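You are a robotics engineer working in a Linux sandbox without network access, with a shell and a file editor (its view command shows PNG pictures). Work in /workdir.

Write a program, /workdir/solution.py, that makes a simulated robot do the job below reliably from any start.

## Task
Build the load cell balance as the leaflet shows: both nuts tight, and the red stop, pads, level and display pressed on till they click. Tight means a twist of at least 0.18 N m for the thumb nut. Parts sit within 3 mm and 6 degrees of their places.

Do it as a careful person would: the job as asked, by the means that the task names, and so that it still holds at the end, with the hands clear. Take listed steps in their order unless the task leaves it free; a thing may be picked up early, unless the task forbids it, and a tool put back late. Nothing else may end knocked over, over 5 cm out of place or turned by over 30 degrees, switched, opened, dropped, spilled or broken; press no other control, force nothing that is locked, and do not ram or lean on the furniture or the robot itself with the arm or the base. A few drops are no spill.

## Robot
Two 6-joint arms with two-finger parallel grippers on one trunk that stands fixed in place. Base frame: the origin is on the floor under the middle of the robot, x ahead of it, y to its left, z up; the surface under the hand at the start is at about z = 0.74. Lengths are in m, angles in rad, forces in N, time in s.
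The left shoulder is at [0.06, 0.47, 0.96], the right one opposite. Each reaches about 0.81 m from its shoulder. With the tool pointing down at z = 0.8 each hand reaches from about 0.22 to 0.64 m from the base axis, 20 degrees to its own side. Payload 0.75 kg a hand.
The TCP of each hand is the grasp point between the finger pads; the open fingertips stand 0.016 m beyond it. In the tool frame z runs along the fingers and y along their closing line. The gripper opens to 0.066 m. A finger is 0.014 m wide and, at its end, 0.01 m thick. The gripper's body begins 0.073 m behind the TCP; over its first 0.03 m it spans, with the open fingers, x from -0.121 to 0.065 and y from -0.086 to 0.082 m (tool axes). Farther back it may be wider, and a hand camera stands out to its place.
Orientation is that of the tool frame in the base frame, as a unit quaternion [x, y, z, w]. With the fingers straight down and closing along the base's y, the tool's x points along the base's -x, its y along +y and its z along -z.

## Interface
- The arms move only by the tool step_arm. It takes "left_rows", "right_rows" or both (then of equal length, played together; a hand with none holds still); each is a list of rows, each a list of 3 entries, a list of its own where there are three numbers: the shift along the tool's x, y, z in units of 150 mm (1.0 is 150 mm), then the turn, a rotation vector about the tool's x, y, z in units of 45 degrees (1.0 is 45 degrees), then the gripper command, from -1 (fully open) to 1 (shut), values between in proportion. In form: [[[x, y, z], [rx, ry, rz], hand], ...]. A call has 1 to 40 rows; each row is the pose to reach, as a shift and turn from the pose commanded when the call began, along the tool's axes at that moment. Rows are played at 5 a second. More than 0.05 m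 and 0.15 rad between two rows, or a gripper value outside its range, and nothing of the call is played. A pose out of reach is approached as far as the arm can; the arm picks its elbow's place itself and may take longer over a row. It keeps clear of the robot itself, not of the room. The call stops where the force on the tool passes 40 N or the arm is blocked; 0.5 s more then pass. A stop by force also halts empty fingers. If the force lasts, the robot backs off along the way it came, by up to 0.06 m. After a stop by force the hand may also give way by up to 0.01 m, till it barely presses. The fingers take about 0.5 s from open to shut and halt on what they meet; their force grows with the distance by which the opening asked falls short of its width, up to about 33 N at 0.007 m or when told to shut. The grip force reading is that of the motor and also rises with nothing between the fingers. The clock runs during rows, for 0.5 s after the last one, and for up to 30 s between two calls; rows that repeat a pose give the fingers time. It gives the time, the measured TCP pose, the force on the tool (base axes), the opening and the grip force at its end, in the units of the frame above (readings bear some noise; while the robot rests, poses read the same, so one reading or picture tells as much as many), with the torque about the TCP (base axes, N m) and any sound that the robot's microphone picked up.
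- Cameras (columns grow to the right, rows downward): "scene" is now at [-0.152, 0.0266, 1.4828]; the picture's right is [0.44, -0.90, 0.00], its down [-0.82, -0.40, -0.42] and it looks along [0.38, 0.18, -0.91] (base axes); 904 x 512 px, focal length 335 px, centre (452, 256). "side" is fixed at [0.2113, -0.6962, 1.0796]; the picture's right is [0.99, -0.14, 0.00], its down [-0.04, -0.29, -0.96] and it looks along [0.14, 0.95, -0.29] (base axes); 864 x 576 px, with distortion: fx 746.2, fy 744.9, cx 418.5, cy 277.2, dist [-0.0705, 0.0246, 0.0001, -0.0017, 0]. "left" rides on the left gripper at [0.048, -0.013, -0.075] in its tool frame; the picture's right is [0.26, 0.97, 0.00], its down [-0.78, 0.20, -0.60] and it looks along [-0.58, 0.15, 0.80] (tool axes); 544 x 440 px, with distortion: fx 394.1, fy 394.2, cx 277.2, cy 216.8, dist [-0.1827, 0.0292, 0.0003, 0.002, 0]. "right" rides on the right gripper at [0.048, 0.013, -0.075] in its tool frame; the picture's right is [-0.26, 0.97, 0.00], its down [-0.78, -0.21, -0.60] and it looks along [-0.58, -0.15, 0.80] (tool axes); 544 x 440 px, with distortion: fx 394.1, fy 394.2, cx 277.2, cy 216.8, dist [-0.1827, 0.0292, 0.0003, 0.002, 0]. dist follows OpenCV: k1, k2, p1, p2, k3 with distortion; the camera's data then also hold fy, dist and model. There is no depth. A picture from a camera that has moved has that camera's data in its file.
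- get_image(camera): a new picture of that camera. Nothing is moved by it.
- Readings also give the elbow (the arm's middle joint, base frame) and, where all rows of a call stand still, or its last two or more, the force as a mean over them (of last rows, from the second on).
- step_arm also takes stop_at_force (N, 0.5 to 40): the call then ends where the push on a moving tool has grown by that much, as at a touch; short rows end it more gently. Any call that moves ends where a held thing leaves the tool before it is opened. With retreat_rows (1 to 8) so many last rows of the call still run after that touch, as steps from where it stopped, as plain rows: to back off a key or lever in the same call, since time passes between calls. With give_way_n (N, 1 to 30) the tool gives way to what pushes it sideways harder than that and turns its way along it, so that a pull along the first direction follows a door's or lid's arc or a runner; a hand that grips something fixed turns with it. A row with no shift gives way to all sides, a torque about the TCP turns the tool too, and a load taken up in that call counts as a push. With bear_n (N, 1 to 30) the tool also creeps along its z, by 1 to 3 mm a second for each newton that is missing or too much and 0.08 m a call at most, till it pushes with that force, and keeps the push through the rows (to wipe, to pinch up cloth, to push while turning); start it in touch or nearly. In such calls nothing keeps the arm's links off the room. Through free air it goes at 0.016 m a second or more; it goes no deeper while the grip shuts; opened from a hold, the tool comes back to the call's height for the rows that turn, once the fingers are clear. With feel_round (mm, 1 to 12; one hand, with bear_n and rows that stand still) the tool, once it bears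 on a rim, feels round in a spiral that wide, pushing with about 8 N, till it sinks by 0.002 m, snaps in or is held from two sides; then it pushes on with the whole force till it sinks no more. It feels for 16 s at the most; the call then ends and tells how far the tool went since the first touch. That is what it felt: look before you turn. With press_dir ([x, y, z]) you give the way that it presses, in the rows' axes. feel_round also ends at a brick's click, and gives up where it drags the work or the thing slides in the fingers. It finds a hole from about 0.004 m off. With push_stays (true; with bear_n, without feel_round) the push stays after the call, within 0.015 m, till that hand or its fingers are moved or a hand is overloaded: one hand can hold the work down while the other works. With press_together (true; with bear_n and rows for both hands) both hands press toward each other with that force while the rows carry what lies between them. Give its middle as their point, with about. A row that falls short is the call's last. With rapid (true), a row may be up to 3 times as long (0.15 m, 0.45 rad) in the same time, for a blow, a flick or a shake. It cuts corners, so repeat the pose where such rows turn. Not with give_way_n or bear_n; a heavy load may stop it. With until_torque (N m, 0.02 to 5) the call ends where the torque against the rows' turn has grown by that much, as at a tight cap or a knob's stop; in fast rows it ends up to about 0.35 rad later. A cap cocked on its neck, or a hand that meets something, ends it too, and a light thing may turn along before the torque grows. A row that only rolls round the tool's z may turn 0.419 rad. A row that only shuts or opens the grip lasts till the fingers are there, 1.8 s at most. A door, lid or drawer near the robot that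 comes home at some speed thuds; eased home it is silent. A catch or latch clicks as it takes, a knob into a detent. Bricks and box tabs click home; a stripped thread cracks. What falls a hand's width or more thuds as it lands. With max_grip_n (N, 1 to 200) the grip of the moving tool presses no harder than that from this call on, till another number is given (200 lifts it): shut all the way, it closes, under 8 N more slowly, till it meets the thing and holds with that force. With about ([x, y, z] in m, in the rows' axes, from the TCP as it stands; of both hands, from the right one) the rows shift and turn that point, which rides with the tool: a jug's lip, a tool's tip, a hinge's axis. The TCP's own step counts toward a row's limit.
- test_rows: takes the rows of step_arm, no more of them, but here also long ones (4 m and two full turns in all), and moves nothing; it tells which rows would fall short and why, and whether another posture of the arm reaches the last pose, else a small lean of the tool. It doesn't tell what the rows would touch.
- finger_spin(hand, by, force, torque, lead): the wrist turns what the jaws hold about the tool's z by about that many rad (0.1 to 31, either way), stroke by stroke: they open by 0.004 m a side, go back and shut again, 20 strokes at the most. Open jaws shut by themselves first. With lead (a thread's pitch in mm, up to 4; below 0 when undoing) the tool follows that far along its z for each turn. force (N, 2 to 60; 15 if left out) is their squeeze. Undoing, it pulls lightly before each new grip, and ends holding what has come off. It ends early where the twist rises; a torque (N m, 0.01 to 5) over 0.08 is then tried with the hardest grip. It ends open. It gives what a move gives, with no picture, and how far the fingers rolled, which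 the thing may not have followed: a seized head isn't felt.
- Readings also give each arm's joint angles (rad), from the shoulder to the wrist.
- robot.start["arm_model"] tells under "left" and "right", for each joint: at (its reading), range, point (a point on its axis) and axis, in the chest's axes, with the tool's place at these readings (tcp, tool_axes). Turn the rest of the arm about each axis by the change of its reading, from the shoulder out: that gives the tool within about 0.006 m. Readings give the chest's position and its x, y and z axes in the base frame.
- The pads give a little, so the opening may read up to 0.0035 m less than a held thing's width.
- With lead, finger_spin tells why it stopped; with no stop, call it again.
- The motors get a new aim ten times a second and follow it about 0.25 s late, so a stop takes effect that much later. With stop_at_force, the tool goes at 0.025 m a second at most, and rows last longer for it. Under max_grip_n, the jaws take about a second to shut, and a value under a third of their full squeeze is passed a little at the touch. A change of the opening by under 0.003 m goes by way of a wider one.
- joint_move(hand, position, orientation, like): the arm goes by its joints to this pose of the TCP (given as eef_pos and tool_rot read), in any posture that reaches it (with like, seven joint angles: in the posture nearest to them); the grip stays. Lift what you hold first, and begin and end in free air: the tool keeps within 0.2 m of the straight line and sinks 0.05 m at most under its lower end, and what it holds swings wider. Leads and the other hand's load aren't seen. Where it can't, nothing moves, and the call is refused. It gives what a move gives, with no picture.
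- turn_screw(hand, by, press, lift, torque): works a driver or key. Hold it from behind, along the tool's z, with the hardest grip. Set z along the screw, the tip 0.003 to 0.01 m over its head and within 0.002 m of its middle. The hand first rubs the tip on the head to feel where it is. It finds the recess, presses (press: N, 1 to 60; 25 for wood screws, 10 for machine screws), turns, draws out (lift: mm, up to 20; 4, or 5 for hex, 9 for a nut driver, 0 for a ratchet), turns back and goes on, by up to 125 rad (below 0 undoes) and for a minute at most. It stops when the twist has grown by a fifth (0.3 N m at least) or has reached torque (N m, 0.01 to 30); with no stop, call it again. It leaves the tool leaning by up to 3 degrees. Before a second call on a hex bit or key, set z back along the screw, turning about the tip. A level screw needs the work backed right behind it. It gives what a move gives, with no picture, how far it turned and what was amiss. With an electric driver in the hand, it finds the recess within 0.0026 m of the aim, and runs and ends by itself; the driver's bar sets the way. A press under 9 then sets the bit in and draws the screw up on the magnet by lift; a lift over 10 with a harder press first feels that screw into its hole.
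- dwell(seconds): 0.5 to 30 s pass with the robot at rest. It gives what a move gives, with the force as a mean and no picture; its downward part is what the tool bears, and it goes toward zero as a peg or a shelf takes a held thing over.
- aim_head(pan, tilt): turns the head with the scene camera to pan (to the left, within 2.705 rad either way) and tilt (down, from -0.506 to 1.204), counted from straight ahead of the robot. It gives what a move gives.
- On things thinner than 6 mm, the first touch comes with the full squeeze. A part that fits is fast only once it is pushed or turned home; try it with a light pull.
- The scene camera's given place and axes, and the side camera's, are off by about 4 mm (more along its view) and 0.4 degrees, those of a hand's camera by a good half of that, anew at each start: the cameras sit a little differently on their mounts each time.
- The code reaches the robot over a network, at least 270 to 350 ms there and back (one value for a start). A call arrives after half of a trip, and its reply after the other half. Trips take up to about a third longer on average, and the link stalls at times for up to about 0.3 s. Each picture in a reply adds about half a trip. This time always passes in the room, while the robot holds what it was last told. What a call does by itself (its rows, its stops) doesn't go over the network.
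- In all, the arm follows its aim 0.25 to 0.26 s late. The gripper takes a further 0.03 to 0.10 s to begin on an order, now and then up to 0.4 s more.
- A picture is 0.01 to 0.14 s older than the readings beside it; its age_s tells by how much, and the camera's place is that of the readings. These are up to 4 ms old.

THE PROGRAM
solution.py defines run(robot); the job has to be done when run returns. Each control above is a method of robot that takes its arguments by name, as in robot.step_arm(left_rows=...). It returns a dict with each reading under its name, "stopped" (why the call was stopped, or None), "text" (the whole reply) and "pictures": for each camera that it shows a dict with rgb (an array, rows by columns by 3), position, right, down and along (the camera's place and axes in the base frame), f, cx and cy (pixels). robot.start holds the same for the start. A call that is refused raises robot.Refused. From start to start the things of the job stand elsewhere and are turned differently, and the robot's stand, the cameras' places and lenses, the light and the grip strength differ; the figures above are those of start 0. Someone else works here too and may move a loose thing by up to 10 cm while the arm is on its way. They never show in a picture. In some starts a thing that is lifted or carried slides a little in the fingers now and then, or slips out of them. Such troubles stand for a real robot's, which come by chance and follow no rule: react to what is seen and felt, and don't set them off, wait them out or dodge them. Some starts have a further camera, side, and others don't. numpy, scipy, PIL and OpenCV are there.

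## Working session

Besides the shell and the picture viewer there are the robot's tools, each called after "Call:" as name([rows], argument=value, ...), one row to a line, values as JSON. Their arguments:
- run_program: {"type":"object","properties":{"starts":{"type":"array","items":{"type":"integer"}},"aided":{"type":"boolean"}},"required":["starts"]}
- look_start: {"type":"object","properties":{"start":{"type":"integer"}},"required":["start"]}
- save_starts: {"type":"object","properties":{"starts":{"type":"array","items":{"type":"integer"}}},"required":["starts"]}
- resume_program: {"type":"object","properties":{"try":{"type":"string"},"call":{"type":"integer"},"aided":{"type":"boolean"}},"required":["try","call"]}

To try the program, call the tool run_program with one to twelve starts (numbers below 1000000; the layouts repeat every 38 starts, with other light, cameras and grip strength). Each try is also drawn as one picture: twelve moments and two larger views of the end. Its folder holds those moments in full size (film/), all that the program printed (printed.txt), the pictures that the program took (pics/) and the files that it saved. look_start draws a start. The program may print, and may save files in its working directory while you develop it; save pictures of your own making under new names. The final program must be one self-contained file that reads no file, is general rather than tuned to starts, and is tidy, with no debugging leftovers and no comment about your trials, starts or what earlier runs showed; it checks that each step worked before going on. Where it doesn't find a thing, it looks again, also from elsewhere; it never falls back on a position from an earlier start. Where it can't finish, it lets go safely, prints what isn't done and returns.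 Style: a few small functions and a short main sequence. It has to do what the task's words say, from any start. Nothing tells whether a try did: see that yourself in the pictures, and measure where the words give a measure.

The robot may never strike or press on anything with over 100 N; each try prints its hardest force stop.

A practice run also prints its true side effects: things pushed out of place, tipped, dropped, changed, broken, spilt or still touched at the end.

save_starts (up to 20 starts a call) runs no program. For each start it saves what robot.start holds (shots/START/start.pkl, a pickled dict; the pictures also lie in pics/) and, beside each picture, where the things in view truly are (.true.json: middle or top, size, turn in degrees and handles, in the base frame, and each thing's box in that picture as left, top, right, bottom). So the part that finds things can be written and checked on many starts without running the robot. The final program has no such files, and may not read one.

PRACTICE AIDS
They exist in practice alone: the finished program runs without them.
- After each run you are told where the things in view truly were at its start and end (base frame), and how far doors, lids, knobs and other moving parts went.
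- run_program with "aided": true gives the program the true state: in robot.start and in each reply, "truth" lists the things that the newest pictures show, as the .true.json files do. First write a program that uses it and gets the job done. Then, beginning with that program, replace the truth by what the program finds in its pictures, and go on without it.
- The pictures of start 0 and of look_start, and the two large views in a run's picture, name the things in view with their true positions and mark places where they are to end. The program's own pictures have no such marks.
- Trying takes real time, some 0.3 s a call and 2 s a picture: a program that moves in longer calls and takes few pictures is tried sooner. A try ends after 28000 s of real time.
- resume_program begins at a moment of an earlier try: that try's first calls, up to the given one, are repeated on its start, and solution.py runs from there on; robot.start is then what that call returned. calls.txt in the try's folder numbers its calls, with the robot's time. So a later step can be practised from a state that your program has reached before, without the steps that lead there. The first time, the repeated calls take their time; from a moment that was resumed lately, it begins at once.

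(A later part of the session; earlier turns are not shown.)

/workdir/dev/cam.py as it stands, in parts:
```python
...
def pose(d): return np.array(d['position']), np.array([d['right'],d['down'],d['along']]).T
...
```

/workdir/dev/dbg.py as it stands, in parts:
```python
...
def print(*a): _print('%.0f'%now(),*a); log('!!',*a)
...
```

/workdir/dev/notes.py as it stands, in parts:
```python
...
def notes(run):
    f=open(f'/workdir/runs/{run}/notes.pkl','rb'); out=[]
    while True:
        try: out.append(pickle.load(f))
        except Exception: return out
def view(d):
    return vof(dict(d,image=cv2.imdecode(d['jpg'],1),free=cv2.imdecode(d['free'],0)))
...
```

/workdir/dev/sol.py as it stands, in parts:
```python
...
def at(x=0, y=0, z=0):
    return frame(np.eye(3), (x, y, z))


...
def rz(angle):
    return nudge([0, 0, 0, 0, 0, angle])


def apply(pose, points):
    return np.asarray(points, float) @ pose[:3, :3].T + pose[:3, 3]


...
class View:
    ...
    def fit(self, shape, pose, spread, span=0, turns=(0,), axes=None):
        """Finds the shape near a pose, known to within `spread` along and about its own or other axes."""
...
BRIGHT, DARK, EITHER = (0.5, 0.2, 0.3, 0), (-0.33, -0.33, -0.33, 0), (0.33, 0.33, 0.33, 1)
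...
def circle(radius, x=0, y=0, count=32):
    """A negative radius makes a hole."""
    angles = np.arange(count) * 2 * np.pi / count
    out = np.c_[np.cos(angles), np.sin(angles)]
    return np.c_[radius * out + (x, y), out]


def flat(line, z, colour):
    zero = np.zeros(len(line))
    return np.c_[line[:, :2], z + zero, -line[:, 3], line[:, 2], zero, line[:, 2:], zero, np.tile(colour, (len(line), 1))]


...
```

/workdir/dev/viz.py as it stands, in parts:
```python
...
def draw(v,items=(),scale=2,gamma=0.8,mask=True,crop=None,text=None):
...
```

```bash
cd /workdir; cat > dev/pan_off.py <<'E'
from notes import *
np.set_printoptions(precision=1,suppress=True,linewidth=200)
shapes={'bright':lambda eye:flat(circle(66,count=120),26,BRIGHT),'either':lambda eye:flat(circle(66,count=120),26,EITHER),'e65':lambda eye:flat(circle(65,count=120),25.5,EITHER)}
ims=[]
for s in (0,1,27,3,30,46,48,51,52,59,64):
    N=notes('025_start%d'%s); k=0
    for i,n in enumerate(N):
        if n['kind']=='pan' and n['tag']=='built' and k<4:
            k+=1
            T=[t for t in n['truth'] if 'round pan' in t['name']]; base=[t for t in n['truth'] if 'base' in t['name']]
            if not T or not base: continue
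            bt=at(*np.array(base[0]['centre'][:2])*1000,754)@rz(np.radians(base[0]['yaw']+90))
            c=apply(N[i-1]['prior']@inv(bt),np.array(T[0]['centre'])*1000)
            v=view(n); prior=n['prior']@at(z=-6); out=[]
            for name,sh in shapes.items():
                f=max((v.fit(sh,prior,[5,5,2,0.03,0.03,0.01],span) for span in (0,30)),key=quality)
                out.append('%s %.2f %3d %s t%.1f'%(name,f.share,f.hits,apply(f.pose,(0,0,13))-c,np.degrees(np.arccos(f.pose[2,2]))))
                if name=='either' and s in (0,3,46) and k<4: ims.append(cv2.resize(draw(v,[(sh,f.pose)],text='%d:%d'%(s,i)),None,fx=.45,fy=.45,interpolation=cv2.INTER_AREA))
            print(s,i,'t%d'%T[0]['tilt'],' | '.join(out))
cv2.imwrite('/tmp/n.png',np.vstack([np.hstack(ims[i:i+3]) for i in range(0,9,3)]))
E
dev/py dev/pan_off.py; grep -A12 "pan pan" runs/025_start51/log.txt | head -30 | cut -c1-150
```

```text
0 212 t0 bright 0.83  50 [ 1.   0.2 -0.7] t0.6 | either 0.86  51 [ 1.1  1.  -1.7] t0.3 | e65 0.88  52 [-0.6  1.2  0.2] t0.4
0 214 t0 bright 0.64  42 [ 0.4  0.8 -0.7] t0.2 | either 0.83  53 [ 1.2  0.5 -1.1] t1.1 | e65 0.84  54 [-0.   1.8  1.2] t1.0
0 216 t0 bright 0.74  40 [ 0.9  0.4 -0.3] t0.6 | either 0.80  43 [ 1.   0.4 -0.3] t0.6 | e65 0.81  44 [1.  2.3 1.6] t0.5
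0 218 t0 bright 0.78  42 [ 0.   0.5 -0.5] t0.2 | either 0.93  50 [ 0.3  1.4 -0.2] t0.8 | e65 0.91  49 [-1.9  1.3  1.8] t0.7
1 198 t0 bright 0.88  46 [-1.4 -1.7 -0.6] t1.1 | either 0.88  46 [-1.4 -1.7 -0.6] t1.1 | e65 0.91  49 [-0.2 -0.2  0.9] t0.4
1 200 t0 bright 0.71  44 [-1.2 -0.8  0.5] t0.8 | either 0.93  57 [ 0.2 -0.4 -0.2] t1.1 | e65 0.89  54 [-0.8 -1.5  1.8] t0.9
1 202 t0 bright 0.69  31 [-0.5 -0.4 -0.8] t0.4 | either 0.70  30 [ 0.2  0.2 -0.9] t0.7 | e65 0.74  31 [-0.9  0.4  0.3] t0.3
1 204 t0 bright 0.92  44 [-0.2 -0.2 -0.9] t0.2 | either 0.96  45 [ 0.4 -0.2 -0.2] t1.0 | e65 0.96  45 [ 0.7 -1.9  1.5] t0.8
27 186 t2 bright 0.76  42 [ 0.1  1.4 -1.7] t2.2 | either 0.85  45 [-2.8 -4.1 -0.9] t1.3 | e65 0.91  49 [-3.8 -3.6 -0.2] t1.0
27 188 t2 bright 0.81  22 [-1.   0.5 -1.3] t2.1 | either 1.00  27 [-0.9  0.4 -1.3] t2.1 | e65 1.00  27 [-0.1  0.2 -1.1] t1.8
27 190 t2 bright 0.56  15 [-0.6 -0.1 -1.4] t2.3 | either 0.85  23 [-0.4 -0.2 -1.3] t2.2 | e65 0.86  24 [ 0.5 -1.  -1. ] t2.1
3 257 t5 bright 0.59  33 [ 3.8  1.5 -1.9] t0.7 | either 0.93  52 [ 4.3  1.6 -2.1] t1.3 | e65 0.72  42 [ 4.   2.2 -0.5] t0.8
3 259 t5 bright 0.24  15 [-10.6   5.5  -2.6] t1.1 | either 0.78  53 [-0.3 -0.6 -2.1] t1.6 | e65 0.78  53 [-1.7 -1.7 -0. ] t1.3
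3 261 t5 bright 0.43  23 [ 4.8  0.4 -2. ] t1.6 | either 0.52  32 [-9.2 13.  -3.9] t0.8 | e65 0.75  42 [-1.  -0.5 -0.5] t3.2
3 263 t5 bright 0.31  16 [ 4.9  7.2 -1.8] t1.4 | either 0.35  18 [ 4.8  7.7 -1.8] t1.3 | e65 0.36  21 [-2.8 -4.4 -4.3] t2.4
30 188 t0 bright 0.84  47 [-0.5 -2.4 -1.9] t1.3 | either 0.81  47 [-0.5  0.4 -1.2] t0.9 | e65 0.88  51 [-0.1 -0.7 -0.3] t0.2
30 190 t0 bright 0.55  28 [ -4.1 -12.5  -0.7] t4.1 | either 0.85  22 [-0.8 -0.5 -0. ] t0.8 | e65 0.92  22 [-0.8 -0.7  0.3] t0.4
30 192 t0 bright 0.70  14 [-1.9 -0.7 -0.1] t0.4 | either 1.00  21 [-2.2  0.1 -0.1] t0.3 | e65 1.00  21 [-1.8 -0.3  0.2] t0.2
30 194 t0 bright 0.97  29 [ 0.1 -0.4 -0.1] t0.3 | either 0.97  29 [ 0.1 -0.5 -0.1] t0.3 | e65 0.97  30 [-0.1 -1.2  0.6] t0.4
46 224 t4 bright 0.81  46 [-2.4 -3.5 -0. ] t2.2 | either 0.84  48 [-2.5 -3.4 -0.1] t2.2 | e65 0.88  50 [-3.6 -4.5  1.8] t2.2
46 226 t4 bright 0.90  45 [-0.4  0.2 -0.9] t3.2 | either 0.62  34 [-4.1 -3.  -1.3] t2.5 | e65 0.60  33 [-5.4 -2.8 -0.2] t2.0
46 228 t4 bright 0.40  21 [-6.7 -3.7 -2.4] t2.0 | either 0.45  22 [-3.8 -6.6 -0.6] t1.5 | e65 0.56  27 [  0.3 -10.2  -1.1] t1.1
46 230 t4 bright 0.76  31 [ 2.5 -6.2 -1.9] t0.8 | either 0.76  32 [ 2.9 -7.2 -1.3] t0.7 | e65 0.88  36 [ 2.9 -6.  -1.9] t1.5
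48 199 t0 bright 0.88  43 [-1.9 -0.6 -0.8] t1.3 | either 0.88  45 [ 1.5  0.5 -1.4] t0.2 | e65 0.90  45 [-0.1  0.4  0.5] t0.1
48 201 t0 bright 0.68  41 [ 0.1  0.4 -0.9] t0.2 | either 0.92  54 [ 0.5  0.6 -0.5] t1.0 | e65 0.86  51 [-0.6 -0.5  1.7] t0.8
48 203 t0 bright 0.84  38 [ 0.6  0.5 -1.2] t0.3 | either 0.96  43 [ 0.6  0.5 -1.3] t0.3 | e65 0.96  44 [-1.5  0.7  0.8] t0.3
48 205 t0 bright 0.90  43 [ 0.1  0.3 -1. ] t0.1 | either 0.96  44 [ 0.8  0.2 -0.3] t0.8 | e65 0.91  42 [ 0.9 -1.8  1.8] t0.7
51 194 t0 bright 0.75  43 [-0.1  1.9 -1.4] t1.3 | either 0.84  46 [-2.3 -0.1  0.3] t1.6 | e65 0.84  48 [-0.4 -0.4 -0.1] t0.5
51 196 t0 bright 0.78  18 [-1.2  1.1 -0.5] t0.1 | either 0.96  22 [-1.2  1.1 -0.5] t0.3 | e65 0.96  22 [-0.7  1.  -0.2] t0.5
51 198 t0 bright 0.59  13 [-9.8 -5.6 -1.5] t4.3 | either 0.92  22 [-1.3  0.6 -0.5] t0.3 | e65 0.92  22 [-0.8  0.2 -0.2] t0.4
51 200 t0 bright 1.00  23 [-0.5  0.6 -0.5] t0.1 | either 1.00  23 [-0.5  0.6 -0.5] t0.1 | e65 1.00  24 [ 0.1  2.  -0. ] t0.2
52 203 t0 bright 0.89  48 [-2.5 -1.4 -0.9] t1.6 | either 0.91  51 [-0.4 -0.2 -0.9] t0.2 | e65 0.93  52 [-2.  -0.3  0.9] t0.2
52 205 t0 bright 0.77  48 [-0.8 -0.3 -1.2] t0.0 | either 0.90  56 [-0.8 -0.2 -0.3] t1.1 | e65 0.89  55 [-1.8 -1.4  1.9] t1.0
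52 207 t0 bright 0.64  34 [-0.6  0.  -1.1] t0.2 | either 0.81  42 [ 1.7  0.  -2.2] t0.2 | e65 0.81  42 [-0.4 -0.1 -0.2] t0.1
52 209 t0 bright 0.88  46 [-0.9 -0.4 -0.4] t0.2 | either 0.90  46 [-0.3  0.2 -0.1] t0.6 | e65 0.88  45 [ 0.1 -1.8  1.8] t0.4
59 231 t2 bright 0.65  33 [ 1.3  0.4 -1.7] t2.0 | either 0.88  46 [ 2.   0.4 -1.6] t2.1 | e65 0.87  45 [0.4 0.2 0.1] t2.0
59 233 t2 bright 0.23  13 [-0.8  3.2 -1.4] t1.2 | either 0.93  53 [ 2.   1.1 -2.7] t2.4 | e65 0.93  53 [ 0.5  0.  -0.4] t2.4
59 235 t2 bright 0.63  29 [ 0.3 -0.7 -1.9] t1.5 | either 0.41  22 [-5.9 -3.5 -2.7] t2.1 | e65 0.76  34 [ 0.1 -0.1 -1.2] t0.5
59 237 t2 bright 0.33  13 [-1.7  3.9 -1.2] t0.9 | either 0.91  43 [ 1.1 -0.7 -0.2] t1.4 | e65 0.98  46 [ 0.4 -0.2 -0.1] t2.4
64 261 t3 bright 0.64  38 [ 3.9  4.7 -1.5] t0.7 | either 0.91  51 [ 1.1  1.4 -0.7] t3.1 | e65 0.78  43 [-0.1  1.9  0.2] t2.4
64 263 t3 bright 0.37  13 [ 0.9  6.6 -1.1] t1.5 | either 0.81  34 [ 2.6  1.6 -2.1] t2.1 | e65 0.74  32 [ 2.4  0.3 -1.4] t2.0
64 265 t3 bright 0.52  23 [-6.4 -2.7 -1.9] t4.0 | either 0.42  21 [-19.   12.7  -5.7] t1.1 | e65 0.40  20 [-20.3  12.6  -5.2] t0.9
64 267 t3 bright 0.58  15 [ 0.6  9.3 -1.1] t0.7 | either 1.00  35 [ 0.8  3.2 -1.4] t3.3 | e65 0.68  32 [-2.4 -8.  -3.5] t3.2
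  pan pan right 2 0 [555. -92.]
  [183] sight 0.96 105 [-11.1   2.3  -0.9] [-0. -1. -0.]
  pan pan right 2 0 [544. -90.]
  [184] sight 0.96 109 [ 0.1 -0.1  0. ] [-0. -1.  0.]
  [185] sight 0.98 45 [ 0.4 -0.1 -0. ] [-0. -0. -0.]
  grip 4.9 2 [ 0.21 -0.49  3.11]
  [186] held 1.00 17 [-0.1  0.6  0.1] [-4. -6.  4.]
  [187] held 0.47 8 [0.5 0.6 0.4] [-4.  2.  4.]
  [188] plate True 0.97 32 [-0.7  0.4 -0.7] [ 1. -1.  3.]
  [189] built 0.00 0 [0. 0. 0.] [ 0. -0.  0.]
  lined [1.39 2.87 0.04] 0.74
  [190] held 0.50 8 [0.3 0.7 0.4] [-5. -1.  5.]
  [191] plate True 0.92 23 [-0.   0.4 -0.2] [ 0. -0.  1.]
  [192] built 0.00 0 [ 0. -0.  0.] [0. 0. 0.]
  lined [-0.39 -0.88 -1.48] 0.74
--
  pan pan right 2 0 [ 486. -482.]
  [201] sight 0.56 65 [ 1.6 14.1  1.7] [ 1. -0.  0.]
  pan pan right 0 0 [ 488. -468.]
  [202] sight 0.87 45 [-12.1  30.4  -0.3] [-0.  0. -0.]
  pan pan right 0 0 [ 476. -437.]
  [203] sight 0.90 66 [  7.4 -13.1   0.1] [-1. -0.  0.]
  pan pan right 0 0 [ 483. -450.]
  [204] sight 0.92 58 [-3.1  5.  -0.9] [-0.  1. -0.]
   stopped: stopped in row 7 (right hand): the force on the tool passed its limit at 40 N (the reading
!! pan: the arm was stopped in row 7 (right hand): the force on the tool passed its limit at 40 N (the readings are from after the stop)
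  found pan 0.54 [ 867. -158.  740.] 0
!! pan: no pan is to be seen within reach
  found pan 0.6 [ 489. -479.  740.] 0
  pan pan right 0 0 [ 489. -479.]
```

View /tmp/n.png

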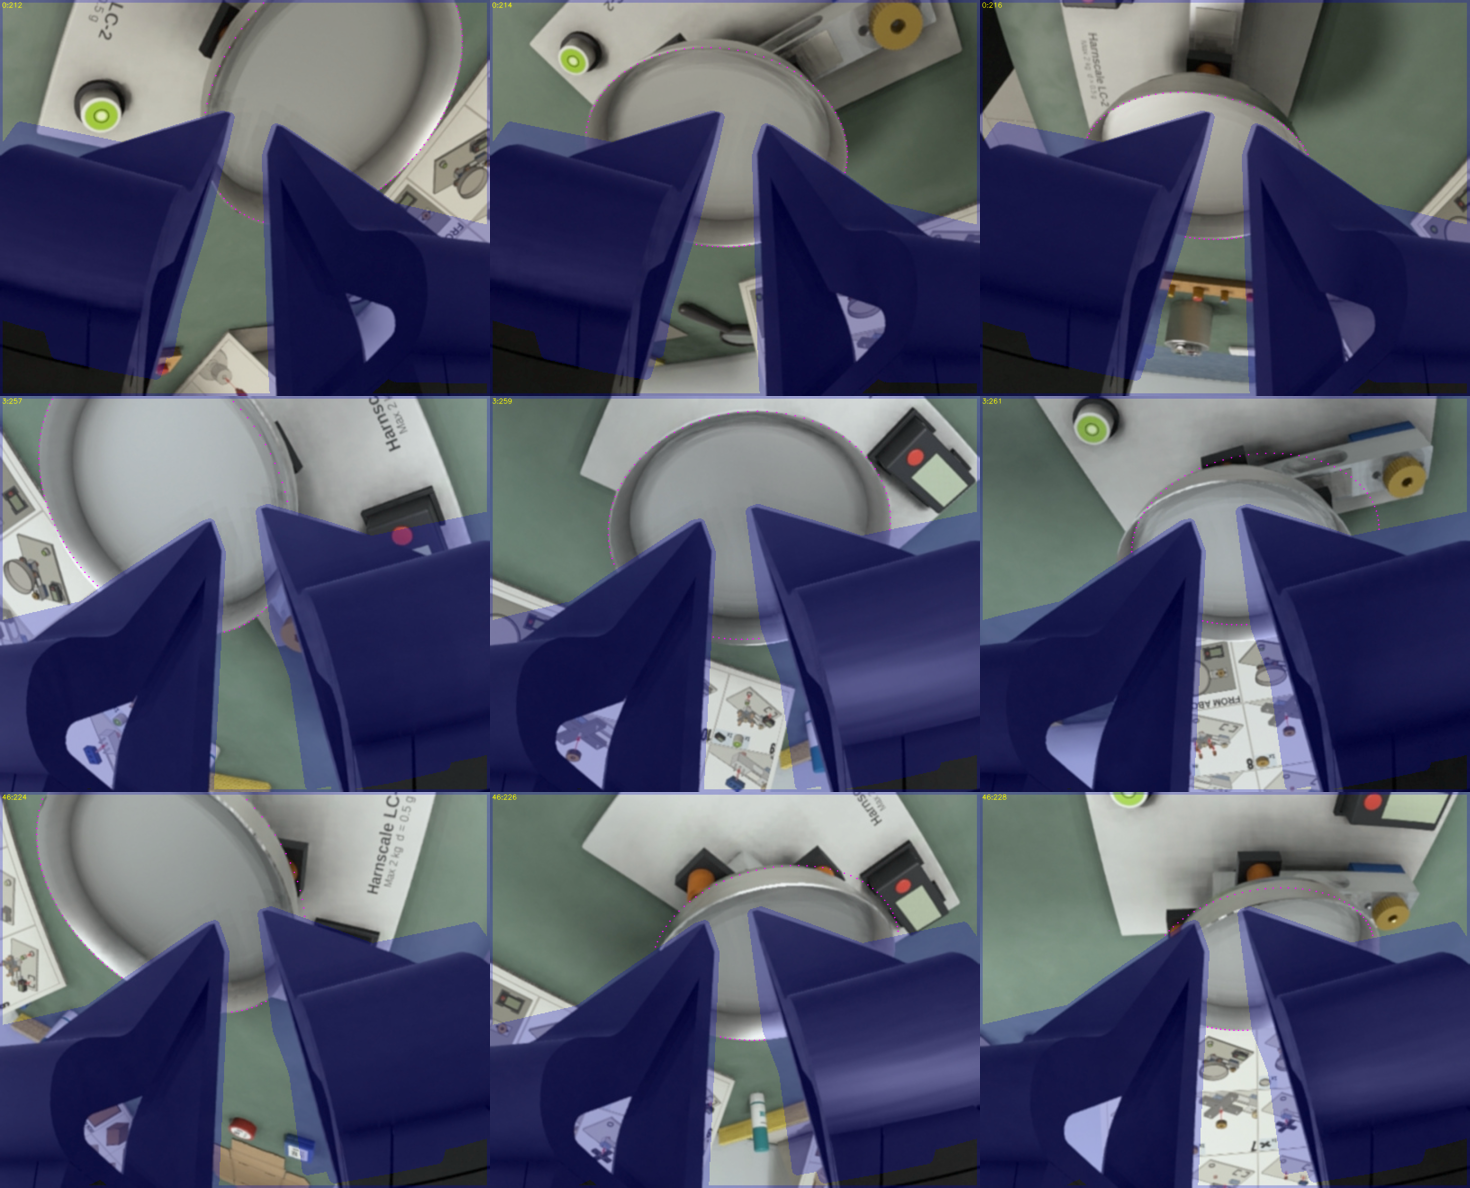

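```bash
cd /workdir; for s in 0 1 27 3 30 46 48 51 52 59 64; do echo "== $s: $(grep '^kept' runs/025_start$s/log.txt | sed -E 's/kept (.*) t=([0-9]+).*/\2/' | tr '\n' ' ')"; awk '/kept display/{exit} /^!!|pop|crack|thud|stopped:.*(40|left)/' runs/025_start$s/log.txt | cut -c1-130; grep -c snap runs/025_start$s/log.txt; grep effort runs/025_start$s/log.txt | sed -E 's/ *effort \[([^]]*)\].*/\1/' | awk '{m=0;for(i=1;i<=NF;i++)if($i>m)m=$i; printf "%s ",m} END{print ""}'; done
```

```text
== 0: 131 196 252 490 554 605 836 884 934 1061 1155 1202 1382 1608 
   stopped: stopped in row 3 (left hand): the torque grew by the amount asked; the commanded pose is n
   stopped: stopped in row 3 (left hand): the torque grew by the amount asked; the commanded pose is n
!! display: the display does not go on
7
0.35 0.28 0.25 0.34 0.31 0.3 
== 1: 133 195 261 511 580 675 1018 1065 1110 1223 1271 1309 1353 1573 
   stopped: stopped in row 3 (left hand): the torque grew by the amount asked; the commanded pose is n
   stopped: stopped in row 6 (left hand): the torque grew by the amount asked; the commanded pose is n
7
0.31 0.25 0.35 0.26 0.26 0.26 
== 27: 137 205 286 572 637 743 1018 1067 1112 1168 1211 1246 1299 1391 
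   stopped: stopped in row 3 (left hand): the torque grew by the amount asked; the commanded pose is n
   stopped: stopped in row 3 (left hand): the torque grew by the amount asked; the commanded pose is n
7
0.17 0.19 0.2 0.21 0.22 0.23 0.2 
== 3: 132 193 259 516 863 1018 1488 1590 1658 1792 1944 2061 2143 2398 
   stopped: stopped in row 3 (left hand): the torque grew by the amount asked; the commanded pose is n
!! second spacer: the second spacer does not go on
    ['heard: pop']
    ['heard: pop']
9
0.26 0.24 0.26 0.29 0.25 0.26 
== 30: 131 212 270 530 586 672 1000 1041 1082 1125 1170 1213 1256 1453 
   stopped: stopped in row 3 (left hand): the torque grew by the amount asked; the commanded pose is n
   stopped: stopped in row 6 (left hand): the torque grew by the amount asked; the commanded pose is n
7
0.3 0.23 0.26 0.35 0.23 0.29 
== 46: 165 231 313 579 634 688 988 1039 1084 1285 1338 1607 1648 1845 
!! red stop: the red stop is not where it seemed to be
   stopped: stopped in row 3 (left hand): the torque grew by the amount asked; the commanded pose is n
   stopped: stopped in row 3 (left hand): the torque grew by the amount asked; the commanded pose is n
!! pad 3: the pad 3 does not go on
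   stopped: stopped in row 9 (left hand): the force on the tool passed its limit at 40 N (the readings
   stopped: stopped in row 10 (left hand): the force on the tool passed its limit at 40 N (the reading
   stopped: stopped in row 9 (left hand): the force on the tool passed its limit at 40 N (the readings
!! level: the level does not go on
7
0.22 0.24 0.22 0.32 0.3 0.32 
== 48: 147 209 278 558 614 666 982 1063 1113 1177 1268 1353 1413 1482 
!! red stop: the red stop is not where it seemed to be
   stopped: stopped in row 4 (left hand): the torque grew by the amount asked; the commanded pose is n
7
0.27 0.24 0.25 0.31 0.35 0.31 
== 51: 124 191 263 573 626 726 983 1027 1074 1128 1203 1242 1335 1527 
   stopped: stopped in row 3 (left hand): the torque grew by the amount asked; the commanded pose is n
   stopped: stopped in row 3 (left hand): the torque grew by the amount asked; the commanded pose is n
7
0.18 0.2 0.18 0.21 0.2 0.29 0.24 0.28 
== 52: 184 242 326 585 656 731 1066 1121 1182 1260 1357 1426 1506 1580 
    ['heard: pop']
   stopped: stopped in row 3 (left hand): the torque grew by the amount asked; the commanded pose is n
   stopped: stopped in row 8 (left hand): the torque grew by the amount asked; the commanded pose is n
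8
0.25 0.3 0.27 0.22 0.22 0.27 
== 59: 165 234 299 631 742 814 1430 1510 1570 1639 1728 1810 1914 2130 
   stopped: stopped in row 7 (left hand): the torque grew by the amount asked; the commanded pose is n
7
0.26 0.27 0.23 0.21 0.2 0.2 
== 64: 127 187 254 554 631 697 1379 1443 1504 1606 1738 1787 2023 2231 
   stopped: stopped in row 6 (left hand): the torque grew by the amount asked; the commanded pose is n
   stopped: stopped in row 8 (right hand): the held thing left the tool; the commanded pose is now the
!! second nut: the arm was stopped in row 8 (right hand): the held thing left the tool
!! second nut: the fingers missed the second nut
!! second nut: the fingers missed the second nut
   stopped: stopped in row 2 (right hand): the held thing left the tool; the commanded pose is now the
!! second nut: the arm was stopped in row 2 (right hand): the held thing left the tool
!! display: the display does not go on
7
0.3 0.21 0.23 0.26 0.34 0.33 
```

```bash
cd /workdir; seg(){ awk -v a="kept $2 " -v b="kept $3 " 'index($0,a){f=1} f; index($0,b){exit}' runs/025_start$1/log.txt | grep -v "plate True" | cut -c1-120; }; echo 46; seg 46 "pad 2" "pad 3" | head -60; seg 46 "pad 4" "level" | head -70
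```

```text
46
kept pad 2 t=1084.4 cpu 92
  pad 3 pad right 25 0 [480.  25.]
  [133] sight 1.00 42 [-1.1 -1.8 -1. ] [ 0.  0. -0.]
  [134] sight 1.00 42 [0.  0.1 0.2] [ 0.  0. -0.]
  grip 13.0 14 [-0.48 -0.77 -0.09]
  [135] held wide 1.00 21 [ 0.7 -1.   3.2] [-2. -3. -0.]
  [136] held 1.00 21 [-0.1 -0.1  0.1] [ 1.  3. -0.]
  [138] built 0.90 93 [-1.   0.  -0.2] [-0. -1. -5.]
  lined [-0.71 -1.57 -2.65] 1.19
  [139] held 1.00 21 [-0.2 -0.3  0.2] [ 0. -0. -0.]
  [141] built 0.82 72 [-0.1  0.3  0.3] [-1. -0.  3.]
  lined [1.79 0.5  1.3 ] 1.2
  lower 4.0 [ 1.87 -0.22  7.05] [0.4, 0.3, 5.5] False
  lower 1.25 [2.6  0.55 7.34] [1.2, 0.5, 10.7] False
  [142] held 1.00 21 [-0.1 -0.1  0.1] [ 0. -1. -0.]
  [144] built 0.83 72 [ 0.2 -0.2 -0.1] [-1.  0. -0.]
  lined [-0.64  0.03 -0.2 ] 1.2
  lower 4.0 [1.41 0.12 7.44] [-2.6, -3.4, 5.8] False
  lower 1.25 [2.26 0.89 7.44] [1.9, 1.0, 9.7] False
  [145] held 1.00 22 [-0.  -0.1  0.1] [ 1. -1. -0.]
  [147] built 0.77 70 [-0.   0.2 -0.2] [ 0.  1. -0.]
  lined [ 0.98 -0.95  0.38] 1.2
  lower 4.0 [0.8  0.67 7.64] [-3.6, -4.2, 6.1] False
  lower 1.25 [1.23 1.06 7.55] [-1.3, -1.6, 9.2] False
  [148] held 1.00 21 [ 0.  0. -0.] [ 1. -0.  0.]
  [150] built 0.82 70 [ 0.2 -0.1 -0. ] [-0.  1. -0.]
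  lined [-0.73 -0.02 -0.04] 1.18
  lower 4.0 [1.24 0.05 6.94] [-2.7, -2.8, 5.3] False
  lower 1.25 [0.88 0.71 6.13] [-0.5, -1.8, 16.1] False
  lower -1.5 [0.6  0.71 5.83] [-3.1, -3.6, 16.2] False
  [151] held 1.00 21 [-0.  -0.1  0.1] [ 1. -1. -0.]
  [153] built 0.79 72 [-0.2 -0.1 -0.1] [0. 0. 1.]
  lined [-0.27 -0.1   0.45] 1.2
  lower 4.0 [0.83 1.2  7.9 ] [-2.7, -4.7, 3.8] False
  lower 1.25 [0.93 1.29 7.79] [-7.4, -10.8, 4.5] False
  [154] held 1.00 21 [-0.  0.  0.] [ 1. -1. -0.]
  [156] built 0.82 76 [0.1 0.1 0.1] [0. 0. 1.]
  lined [-0.34 -0.17 -1.44] 1.19
  lower 4.0 [0.83 0.73 7.54] [-3.9, -7.4, 6.2] False
  lower 1.25 [1.7  1.8  7.46] [2.0, 3.1, 11.8] False
!! pad 3: the pad 3 does not go on
  found pan 1.0 [ 474. -188.  740.] 0
  found display 0.93 [462. 292. 740.] 174
  found level 0.91 [492. 112. 740.] 0
  found pad 0.77 [585.  52. 740.] 0
  found pad 0.73 [360. -68. 740.] 0
  pad 3 pad right 7 0 [360. -68.]
  [157] sight 1.00 42 [-3.1 -0.  -0.6] [ 0.  0. -0.]
  [158] sight 1.00 42 [-0.3  0.3 -0.3] [ 0.  0. -0.]
  grip 13.0 14 [-0.99 -1.05  0.27]
  [159] held wide 1.00 16 [1.9 1.9 0.3] [ 39. -56.  -3.]
  [160] held 1.00 15 [-0.3 -0.1  0.1] [-2.  4.  0.]
  [162] built 0.89 76 [-0.  -0.4 -0.1] [ 1. -1. -0.]
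  lined [1.41 0.2  0.14] 0.69
  [163] held 1.00 15 [ 0.  -0.2  0.2] [-2.  2. -0.]
  [165] built 0.88 58 [ 0.1  0.  -0.4] [-0.  0.  0.]
  lined [-0.09 -0.28  1.28] 0.71
  lower 4.0 [0.61 0.97 5.53] [-10.7, -15.9, 2.7] False
  lower 1.25 [-0.3   0.1   1.25] [-3.4, -4.4, 2.6] False
  lower -1.5 [-0.08  0.89  3.25] [8.4, 13.0, 0.7] False
kept pad 4 t=1338.8 cpu 117
  level level left 5 0 [492. 112.]
  [179] sight 0.96 69 [-0.5 -0.1 -0.5] [-0.  0. -0.]
  [180] sight 0.96 69 [0.1 0.3 0.1] [-0.  0. -0.]
  grip 20.5 22 [-0.79  0.61  0.96]
  [181] held 0.84 42 [ 0.9 -0.1  0.6] [-9.  4. -1.]
  [182] held 0.98 49 [-0.   0.1  0.1] [-1.  2.  0.]
  lined [ 0.98 -0.62 -1.02] 0.98
  [184] held 0.96 48 [-0.   0.1  0.1] [ 0. -0.  0.]
  lined [0.5  0.32 0.16] 0.97
  lower 2.0 [ 0.36 -0.95  3.84] [-0.7, 2.0, 4.5] False
  lower -0.86 [ 0.45 -0.87  3.26] [1.9, -0.8, 12.2] False
  lower -3.71 [ 0.54 -0.49  0.46] [0.7, -2.0, 13.9] False
  lower -6.57 [ 0.53 -0.6   0.37] [-3.6, 6.0, 16.9] False
  lower -9.43 [ 0.62 -0.6   0.38] [0.5, -0.8, 20.7] False
  lower -12.29 [ 0.72 -0.7   0.38] [-1.3, 3.8, 24.8] False
  lower -15.14 [ 0.72 -0.8   0.38] [-8.0, 15.0, 24.2] False
  lower -18.0 [ 0.78 -0.82  0.32] [-2.4, 9.6, 31.4] False
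  [186] held 0.96 48 [0.  0.1 0. ] [ 3. -1.  0.]
  lined [ 0.04 -0.3   1.13] 0.99
  lower 2.0 [ 0.45 -0.04  1.58] [-0.5, 2.0, 3.4] False
  lower -0.86 [ 0.42 -0.37  0.61] [0.6, 0.4, 9.7] False
  lower -3.71 [ 0.43 -0.45  0.59] [-3.3, 5.7, 10.7] False
  lower -6.57 [ 0.51 -0.55  0.6 ] [-3.7, 5.4, 15.9] False
  lower -9.43 [ 0.61 -0.76  0.5 ] [-5.8, 14.4, 18.2] False
  lower -12.29 [ 0.71 -0.85  0.5 ] [-1.6, 4.2, 25.2] False
   stopped: stopped in row 9 (left hand): the force on the tool passed its limit at 40 N (the readings
  [188] held 0.96 48 [0. 0. 0.] [ 3. -2.  0.]
  lined [0.06 0.24 0.12] 0.99
  lower 2.0 [-0.53  0.25  3.57] [-3.8, 5.5, 5.1] False
  lower -0.86 [-0.68 -0.35  0.97] [-1.7, 0.5, 6.0] False
  lower -3.71 [-0.58 -0.35  0.67] [0.2, -1.8, 11.6] False
  lower -6.57 [-0.49 -0.46  0.59] [-2.6, 2.4, 14.7] False
  lower -9.43 [-0.4  -0.66  0.6 ] [-4.7, 8.5, 17.4] False
  lower -12.29 [-0.4  -0.77  0.6 ] [-12.0, 19.9, 18.8] False
  lower -15.14 [-0.3  -0.87  0.6 ] [-8.3, 13.7, 24.2] False
   stopped: stopped in row 10 (left hand): the force on the tool passed its limit at 40 N (the reading
  [190] held 0.96 48 [-0.   0.1  0. ] [ 5. -0.  0.]
  lined [-0.05 -0.39  1.07] 0.99
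  lower 2.0 [ 0.5  -0.56  3.86] [-3.7, 8.2, 3.9] False
  lower -0.86 [ 1.36 -0.37  0.68] [3.9, -7.4, 8.5] False
  lower -3.71 [ 1.46 -0.48  0.68] [1.5, -0.4, 11.1] False
  lower -6.57 [ 1.54 -0.68  0.59] [4.5, -3.9, 16.6] False
  lower -9.43 [ 1.61 -0.81  0.63] [-3.6, 9.2, 18.8] False
  lower -12.29 [ 1.71 -0.91  0.63] [-5.5, 14.8, 19.2] False
  lower -15.14 [ 1.82 -0.79  0.81] [-8.4, 17.6, 22.3] False
   stopped: stopped in row 9 (left hand): the force on the tool passed its limit at 40 N (the readings
  [192] held 1.00 50 [-0.  0.  0.] [3. 0. 0.]
  lined [-0.14  0.5  -0.81] 1.0
  lower 2.0 [ 1.39 -1.26  3.67] [-1.2, 2.9, 3.5] False
  lower -0.86 [ 0.55 -1.07  0.88] [3.0, -6.8, 10.5] False
  lower -3.71 [ 0.64 -1.28  0.89] [4.4, -8.0, 13.3] False
  lower -6.57 [ 0.82 -1.49  0.9 ] [0.8, -1.3, 14.2] False
  lower -9.43 [ 0.81 -1.61  0.82] [-2.8, 6.8, 16.9] False
  lower -12.29 [ 1.   -1.6   0.33] [-1.7, 2.3, 22.3] False
  lower -15.14 [ 0.88 -1.82  0.34] [-6.1, 14.5, 21.7] False
  lower -18.0 [ 0.98 -1.91  0.34] [-12.0, 22.4, 23.9] False
  [194] held 0.96 48 [ 0.  0. -0.] [ 3. -1. -0.]
  lined [0.7  0.3  1.12] 1.01
  lower 2.0 [0.23 0.43 3.33] [-4.2, 8.0, 5.7] False
  lower -0.86 [0.75 0.15 3.3 ] [-6.3, 12.7, 11.6] False
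  lower -3.71 [0.64 0.71 0.63] [0.5, 0.2, 14.0] False
  lower -6.57 [0.72 0.41 0.54] [-6.2, 13.7, 14.3] False
  lower -9.43 [0.82 0.31 0.54] [-6.4, 14.2, 19.9] False
  lower -12.29 [0.92 0.21 0.54] [-8.4, 18.6, 21.8] False
  lower -15.14 [ 1.31 -0.69  0.43] [-8.4, 18.2, 24.2] False
  lower -18.0 [ 1.4  -0.69  0.35] [-3.2, 8.5, 29.7] False
!! level: the level does not go on
  found pan 1.0 [ 474. -188.  740.] 0
  found display 0.93 [462. 292. 740.] 174
```

```bash
cd /workdir; seg(){ awk -v a="kept $2 " -v b="kept $3 " 'index($0,a){f=1} f; index($0,b){exit}' runs/025_start$1/log.txt | grep -v "plate True" | cut -c1-100; }; seg 46 "pad 4" "level" | tail -n +72 | grep -v found; for s in 0 1 27 3 30 48 51 52 59 64; do echo == $s; seg $s "pad 4" level | grep -E "level level|lower|heard" | cut -c1-70| tail -7; done
```

```text
  level level left 0 0 [477. 193.]
  [196] sight 0.97 70 [-1.5 -1.7 -1. ] [-0.  0. -0.]
  [197] sight 0.97 70 [0.1 0.3 0.4] [-0.  0. -0.]
  grip 20.6 22 [ 1.05 -0.7   0.4 ]
  [198] held 0.96 47 [-0.4 -0.4  0.3] [-15.   8.  -0.]
  [199] held 0.94 46 [-0.2 -0.   0.2] [-5.  4. -0.]
  lined [ 1.54  0.73 -0.82] 0.87
  [201] held 0.96 46 [-0.1  0.   0.2] [-2.  1. -0.]
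  lined [ 0.21 -0.39  0.17] 0.87
  lower 2.0 [ 0.39 -1.47  4.28] [-5.5, 7.4, 5.1] False
  lower -0.86 [ 0.31 -0.79  3.69] [2.4, -2.0, 8.7] False
  lower -3.71 [0.01 0.   0.38] [-0.8, 2.9, 12.3] False
  lower -6.57 [ 0.3  -0.71  0.39] [-11.3, 22.4, 12.7] False
    ['heard: snap']
  lower -9.43 [ 0.4  -0.61  0.39] [0.9, 0.1, 20.0] True
  [204] built 0.85 61 [ 0.1 -0.1 -0.3] [ 0.  0. -0.]
kept level t=1607.7 cpu 126
== 0
  level level left -8 0 [549. 187.]
  lower 2.0 [ 0.36 -0.07  1.43] [-4.2, 6.3, 2.8] False
    ['heard: snap']
  lower -0.86 [0.24 0.31 0.02] [2.1, -1.7, 8.2] True
== 1
  level level left 20 0 [570. 151.]
  lower 2.0 [0.14 0.11 1.88] [-3.7, 5.9, 3.2] False
  lower -0.86 [ 0.83 -0.3   1.15] [-4.1, 9.3, 4.1] False
    ['heard: snap']
  lower -3.71 [ 0.61 -0.11 -0.16] [-1.4, 4.7, 10.3] True
== 27
  level level left 0 0 [522. 283.]
  lower 2.0 [ 0.35 -0.88  2.32] [-0.3, -1.5, 3.7] False
    ['heard: snap']
  lower -0.86 [-0.06  0.04  0.03] [-5.6, 7.2, 3.3] True
== 3
  level level left 40 0 [618. 118.]
  level level right 0 0 [351. -38.]
  lower 2.0 [1.   0.84 3.27] [-4.4, -6.5, 2.5] False
  lower -0.86 [0.31 0.83 0.49] [0.6, 1.9, 5.5] False
    ['heard: snap']
  lower -3.71 [-0.07  0.93 -0.39] [3.5, 6.4, 12.3] True
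== 30
  level level left 15 0 [678. 403.]
  lower 2.0 [0.37 0.1  1.82] [-6.5, 10.7, 2.0] False
  lower -0.86 [ 0.73 -0.51  0.9 ] [-6.8, 6.8, 4.6] False
    ['heard: snap']
  lower -3.71 [ 0.74 -0.01 -0.19] [-9.8, 15.0, 8.6] True
== 48
  level level left 10 0 [420. 130.]
  level level left 10 0 [430. 128.]
  level level right 2 0 [296. -63.]
  lower 2.0 [0.31 0.26 1.1 ] [-3.2, -1.5, 2.5] False
    ['heard: snap']
  lower -0.86 [ 0.68  0.56 -0.48] [2.4, 2.5, 8.3] True
== 51
  level level left 0 0 [519. 370.]
  lower 2.0 [-0.11 -0.06  2.36] [-3.9, 5.6, 2.7] False
    ['heard: snap']
  lower -0.86 [-0.03 -0.16  0.03] [0.5, -1.8, 7.5] True
== 52
  lower 2.0 [-0.33 -1.19  4.  ] [-2.9, 7.0, 3.7] False
  lower -0.86 [ 0.1  -1.22  3.68] [6.7, -14.4, -1.7] False
  lower -3.71 [ 1.29 -2.21  4.12] [-7.5, 18.6, 8.3] False
  lower 2.0 [-0.77 -0.76  4.14] [-4.7, 9.5, 3.3] False
  lower -0.86 [ 0.74 -0.7   3.27] [-2.4, 9.2, 3.6] False
    ['heard: snap']
  lower -3.71 [ 0.89 -0.19 -0.08] [-1.3, 2.8, 5.9] True
== 59
  level level left 10 0 [552. 142.]
  level level right 2 0 [397. -24.]
  lower 2.0 [0.6  0.34 2.44] [0.2, -1.2, 2.6] False
  lower -0.86 [0.38 0.17 0.43] [0.1, 1.1, 4.9] False
    ['heard: snap']
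  lower -3.71 [ 0.36  0.66 -0.88] [-12.0, -10.1, 8.6] True
== 64
  level level left 25 0 [396. 265.]
  lower 2.0 [ 1.01 -0.38  1.9 ] [2.0, -3.9, 2.9] False
  lower -0.86 [ 1.1  -0.75  1.19] [-10.4, 16.1, 4.1] False
    ['heard: snap']
  lower -3.71 [ 0.6  -0.21 -0.02] [1.7, -2.5, 11.6] True
```

```bash
cd /workdir; dev/py dev/notes.py 260 25/46:184,186,194,139,145,151; cat > dev/t.py <<'E'
from notes import *
N=notes('025_start46')
for i in (179,181,184,186,188,194,196,198,199,200,202,204):
    print(i,N[i]['tag'],[(t['centre'],t['tilt'],t['foot_top_z']) for t in N[i]['truth'] if 'level' in t['name'] or 'base' in t['name']])
for i in (135,139,142,145,148,151,154):
    print(i,[(t['centre'],t['tilt']) for t in N[i]['truth'] if 'pad' in t['name'] or 'carrier' in t['name']])
E
dev/py dev/t.py
```

```text
179 sight [([0.501, 0.112, 0.748], 0, [0.74, 0.756]), ([0.365, 0.08, 0.768], 0, [0.74, 0.796])]
181 held [([0.504, 0.109, 0.775], 1, [0.767, 0.783]), ([0.365, 0.08, 0.768], 0, [0.74, 0.796])]
184 held [([0.309, -0.015, 0.778], 1, [0.77, 0.786]), ([0.365, 0.08, 0.768], 0, [0.74, 0.796])]
186 held [([0.311, -0.016, 0.78], 0, [0.772, 0.788]), ([0.365, 0.08, 0.768], 0, [0.74, 0.796])]
188 held [([0.31, -0.015, 0.776], 0, [0.768, 0.785]), ([0.365, 0.08, 0.768], 0, [0.74, 0.796])]
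194 held [([0.31, -0.014, 0.777], 0, [0.769, 0.785]), ([0.365, 0.08, 0.768], 0, [0.74, 0.796])]
196 sight [([0.484, 0.191, 0.748], 0, [0.74, 0.756]), ([0.365, 0.08, 0.768], 0, [0.74, 0.796])]
198 held [([0.485, 0.191, 0.771], 2, [0.763, 0.78]), ([0.365, 0.08, 0.768], 0, [0.74, 0.796])]
199 held [([0.311, -0.013, 0.806], 1, [0.798, 0.814]), ([0.365, 0.08, 0.768], 0, [0.74, 0.796])]
200 plate True [([0.311, -0.013, 0.806], 1, [0.798, 0.814]), ([0.365, 0.08, 0.768], 0, [0.74, 0.796])]
202 plate True [([0.31, -0.014, 0.778], 1, [0.77, 0.786]), ([0.365, 0.08, 0.768], 0, [0.74, 0.796])]
204 built [([0.311, -0.015, 0.762], 0, [0.754, 0.77]), ([0.365, 0.08, 0.768], 0, [0.74, 0.796])]
135 [([0.388, 0.057, 0.808], 0), ([0.342, 0.057, 0.818], 0), ([0.492, 0.023, 0.776], 1), ([0.595, 0.051, 0.749], 0), ([0.388, 0.103, 0.818], 0)]
139 [([0.388, 0.057, 0.808], 0), ([0.342, 0.057, 0.818], 0), ([0.39, 0.01, 0.837], 0), ([0.595, 0.051, 0.749], 0), ([0.388, 0.103, 0.818], 0)]
142 [([0.388, 0.057, 0.808], 0), ([0.342, 0.057, 0.818], 0), ([0.39, 0.011, 0.836], 1), ([0.595, 0.051, 0.749], 0), ([0.388, 0.103, 0.818], 0)]
145 [([0.388, 0.057, 0.808], 0), ([0.342, 0.057, 0.818], 0), ([0.389, 0.011, 0.836], 0), ([0.595, 0.051, 0.749], 0), ([0.388, 0.103, 0.818], 0)]
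148 [([0.388, 0.057, 0.808], 0), ([0.342, 0.057, 0.818], 0), ([0.39, 0.013, 0.836], 0), ([0.595, 0.051, 0.749], 0), ([0.388, 0.103, 0.818], 0)]
151 [([0.388, 0.057, 0.808], 0), ([0.342, 0.057, 0.818], 0), ([0.389, 0.012, 0.835], 1), ([0.595, 0.051, 0.749], 0), ([0.388, 0.103, 0.818], 0)]
154 [([0.388, 0.057, 0.808], 0), ([0.342, 0.057, 0.818], 0), ([0.39, 0.012, 0.834], 0), ([0.595, 0.051, 0.749], 0), ([0.388, 0.103, 0.818], 0)]
```

View /tmp/n.png

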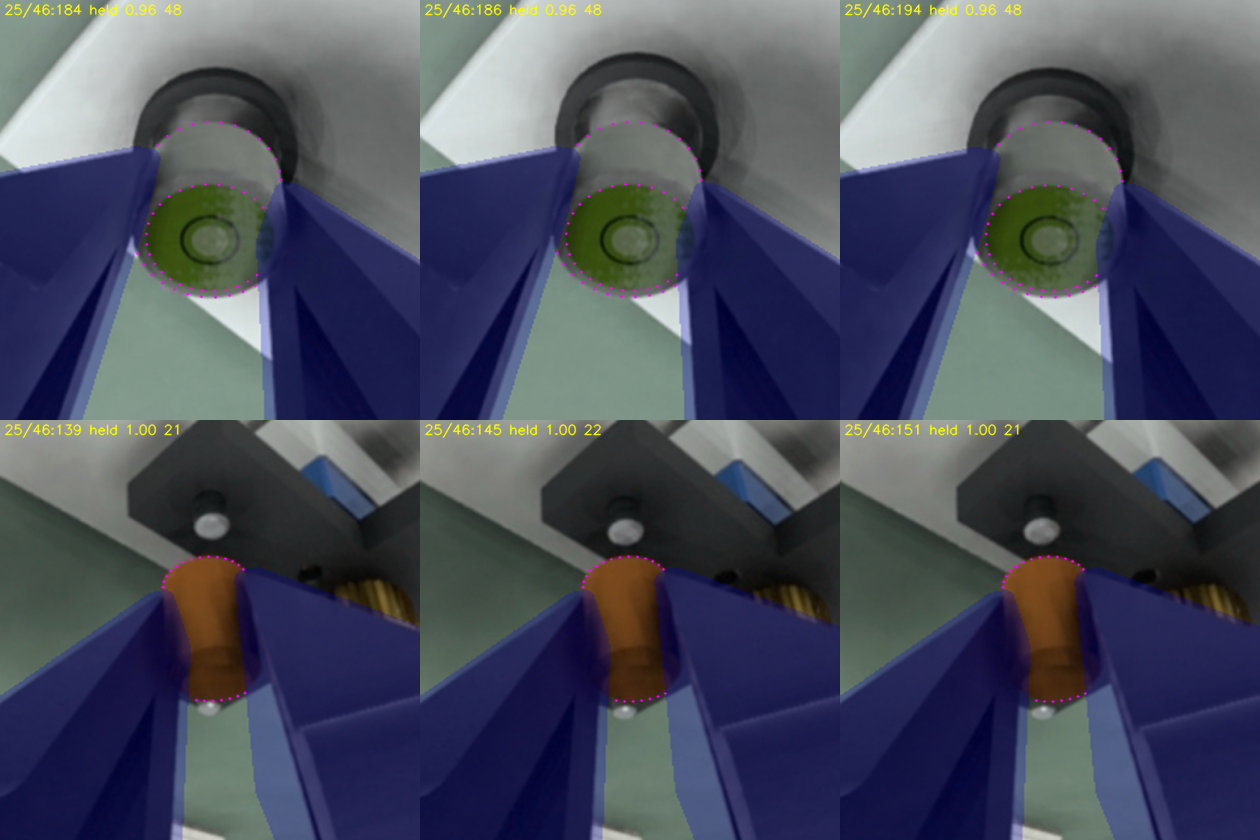

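```bash
cd /workdir; seg(){ awk -v a="kept $2 " -v b="kept $3 " 'index($0,a){f=1} f; index($0,b){exit}' runs/025_start$1/log.txt | grep -v "plate True" | cut -c1-100; }; seg 0 level display | grep -vE "found|held 0|lined"; seg 64 level display | grep -vE "found|held 0|lined"
```

```text
kept level t=1202.7 cpu 98
  display display left 5 0 [498. 109.]
  [170] sight 0.74 134 [-5.5  1.1 -0. ] [ 0. -0. 95.]
  [171] sight 0.76 138 [-0.2 -0.1  0.3] [ 0.  1. -3.]
  grip 34.7 36 [-0.5   0.68  1.19]
  lower 1.0 [ 0.84 -0.69  5.1 ] [-3.8, 4.1, 13.2] False
  lower -1.71 [ 0.91 -0.74  4.8 ] [-2.1, 0.9, 20.8] False
  lower 1.0 [ 1.05 -0.11  4.95] [-2.7, 2.2, 11.4] False
  lower -1.71 [ 1.13 -0.43  4.62] [-3.1, 1.7, 20.5] False
  lower 1.0 [ 0.97 -0.1   5.28] [-4.5, 4.4, 11.6] False
  lower -1.71 [ 1.76 -0.91  5.3 ] [-8.0, 9.3, 15.0] False
  lower 1.0 [ 0.42 -0.95  5.07] [-4.4, 3.9, 11.8] False
  lower -1.71 [ 0.93 -0.72  4.38] [2.4, -2.0, 20.1] False
  lower 1.0 [ 1.33 -0.12  5.81] [-5.4, 5.2, 13.3] False
  lower -1.71 [ 1.16 -0.78  4.81] [-1.3, 2.8, 21.6] False
  lower 1.0 [ 1.8  -0.5   5.07] [-5.8, 7.1, 11.0] False
  lower -1.71 [ 2.5  -1.15  5.14] [-7.9, 9.3, 17.0] False
!! display: the display does not go on
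  display display left 0 0 [363. 304.]
  [187] sight 0.85 154 [-2.3 -0.2 -0.3] [  0.   0. -97.]
  [188] sight 0.84 153 [-0.4  0.3 -0.1] [ 0. -0.  0.]
  grip 34.8 36 [-1.06  0.16 -0.32]
  [191] plate False 0.71 10 [-0.2  1.  -0.1] [-0. -0. -1.]
  lower 1.0 [ 0.05 -0.72  1.19] [-2.1, 2.1, 4.0] False
    ['heard: snap']
  lower -1.71 [ 0.24 -0.33  0.24] [-1.7, 0.1, 13.7] True
  [195] built 0.79 142 [-0.2 -0.1 -0.4] [ 2.  1. -0.]
kept display t=1382.5 cpu 110
kept level t=1787.3 cpu 117
  display display right 15 0 [ 555. -155.]
  [219] sight 0.83 145 [ 2.1  5.3 -0.8] [   -1.    -1. -3054.]
  display display right 10 0 [ 551. -159.]
  [220] sight 0.86 157 [-0.1  0.3  0.1] [ 0. -1. -2.]
  [221] sight 0.86 152 [ 0.1 -0.3  0.2] [ 0. -1.  0.]
  grip 35.2 36 [-1.42 -0.36  0.32]
  staging [397.83  12.17 754.  ]
  display display left 7 0 [398.  12.]
  [223] sight 0.96 173 [ 0.7 -0.2 -0.2] [ 0. -0. -8.]
  [224] sight 0.99 174 [0.1 0.2 0.4] [-0. -1. -1.]
  grip 34.8 36 [ 0.58 -0.37 -0.23]
  lower 1.0 [ 1.92 -0.28  5.39] [-8.3, 9.8, 8.7] False
  lower -1.71 [ 2.72 -0.93  5.43] [-3.0, 3.7, 12.8] False
  lower 1.0 [ 2.41 -0.72  5.2 ] [0.4, 0.9, 9.8] False
  lower -1.71 [ 2.97 -0.57  5.2 ] [-1.2, 1.1, 14.2] False
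  lower 1.0 [ 1.43 -0.97  5.29] [-12.4, 12.9, 7.9] False
  lower -1.71 [ 1.82 -0.75  5.24] [-3.0, 3.7, 15.5] False
  lower 1.0 [ 3.1  -2.16  5.45] [2.7, -2.7, 9.3] False
  lower 1.0 [ 1.34 -1.8   5.34] [-7.4, 7.7, 5.6] False
  lower -1.71 [ 1.92 -2.05  5.21] [-1.4, 0.1, 13.7] False
  lower 1.0 [ 1.74 -0.85  6.14] [-5.4, 6.1, 8.9] False
  lower -1.71 [ 3.09 -2.24  5.71] [-5.9, 5.0, 7.3] False
!! display: the display does not go on
  display display left 0 0 [468. 211.]
  [240] sight 0.85 154 [-3.3 -2.9  0.7] [   0.    1. 3044.]
  display display left 0 0 [472. 212.]
  [241] sight 0.85 154 [-0.1 -0.4  0.3] [ 0. -0.  0.]
  [242] sight 0.82 143 [0.  0.1 0. ] [ 0. -0.  2.]
  grip 35.0 36 [1.2  0.43 1.09]
    ['heard: snap']
  lower 1.0 [0.11 0.   0.8 ] [-4.9, 4.2, 4.3] True
  [249] built 0.84 149 [ 0.5 -0.   0.2] [-1.  1.  1.]
kept display t=2023.8 cpu 135
```

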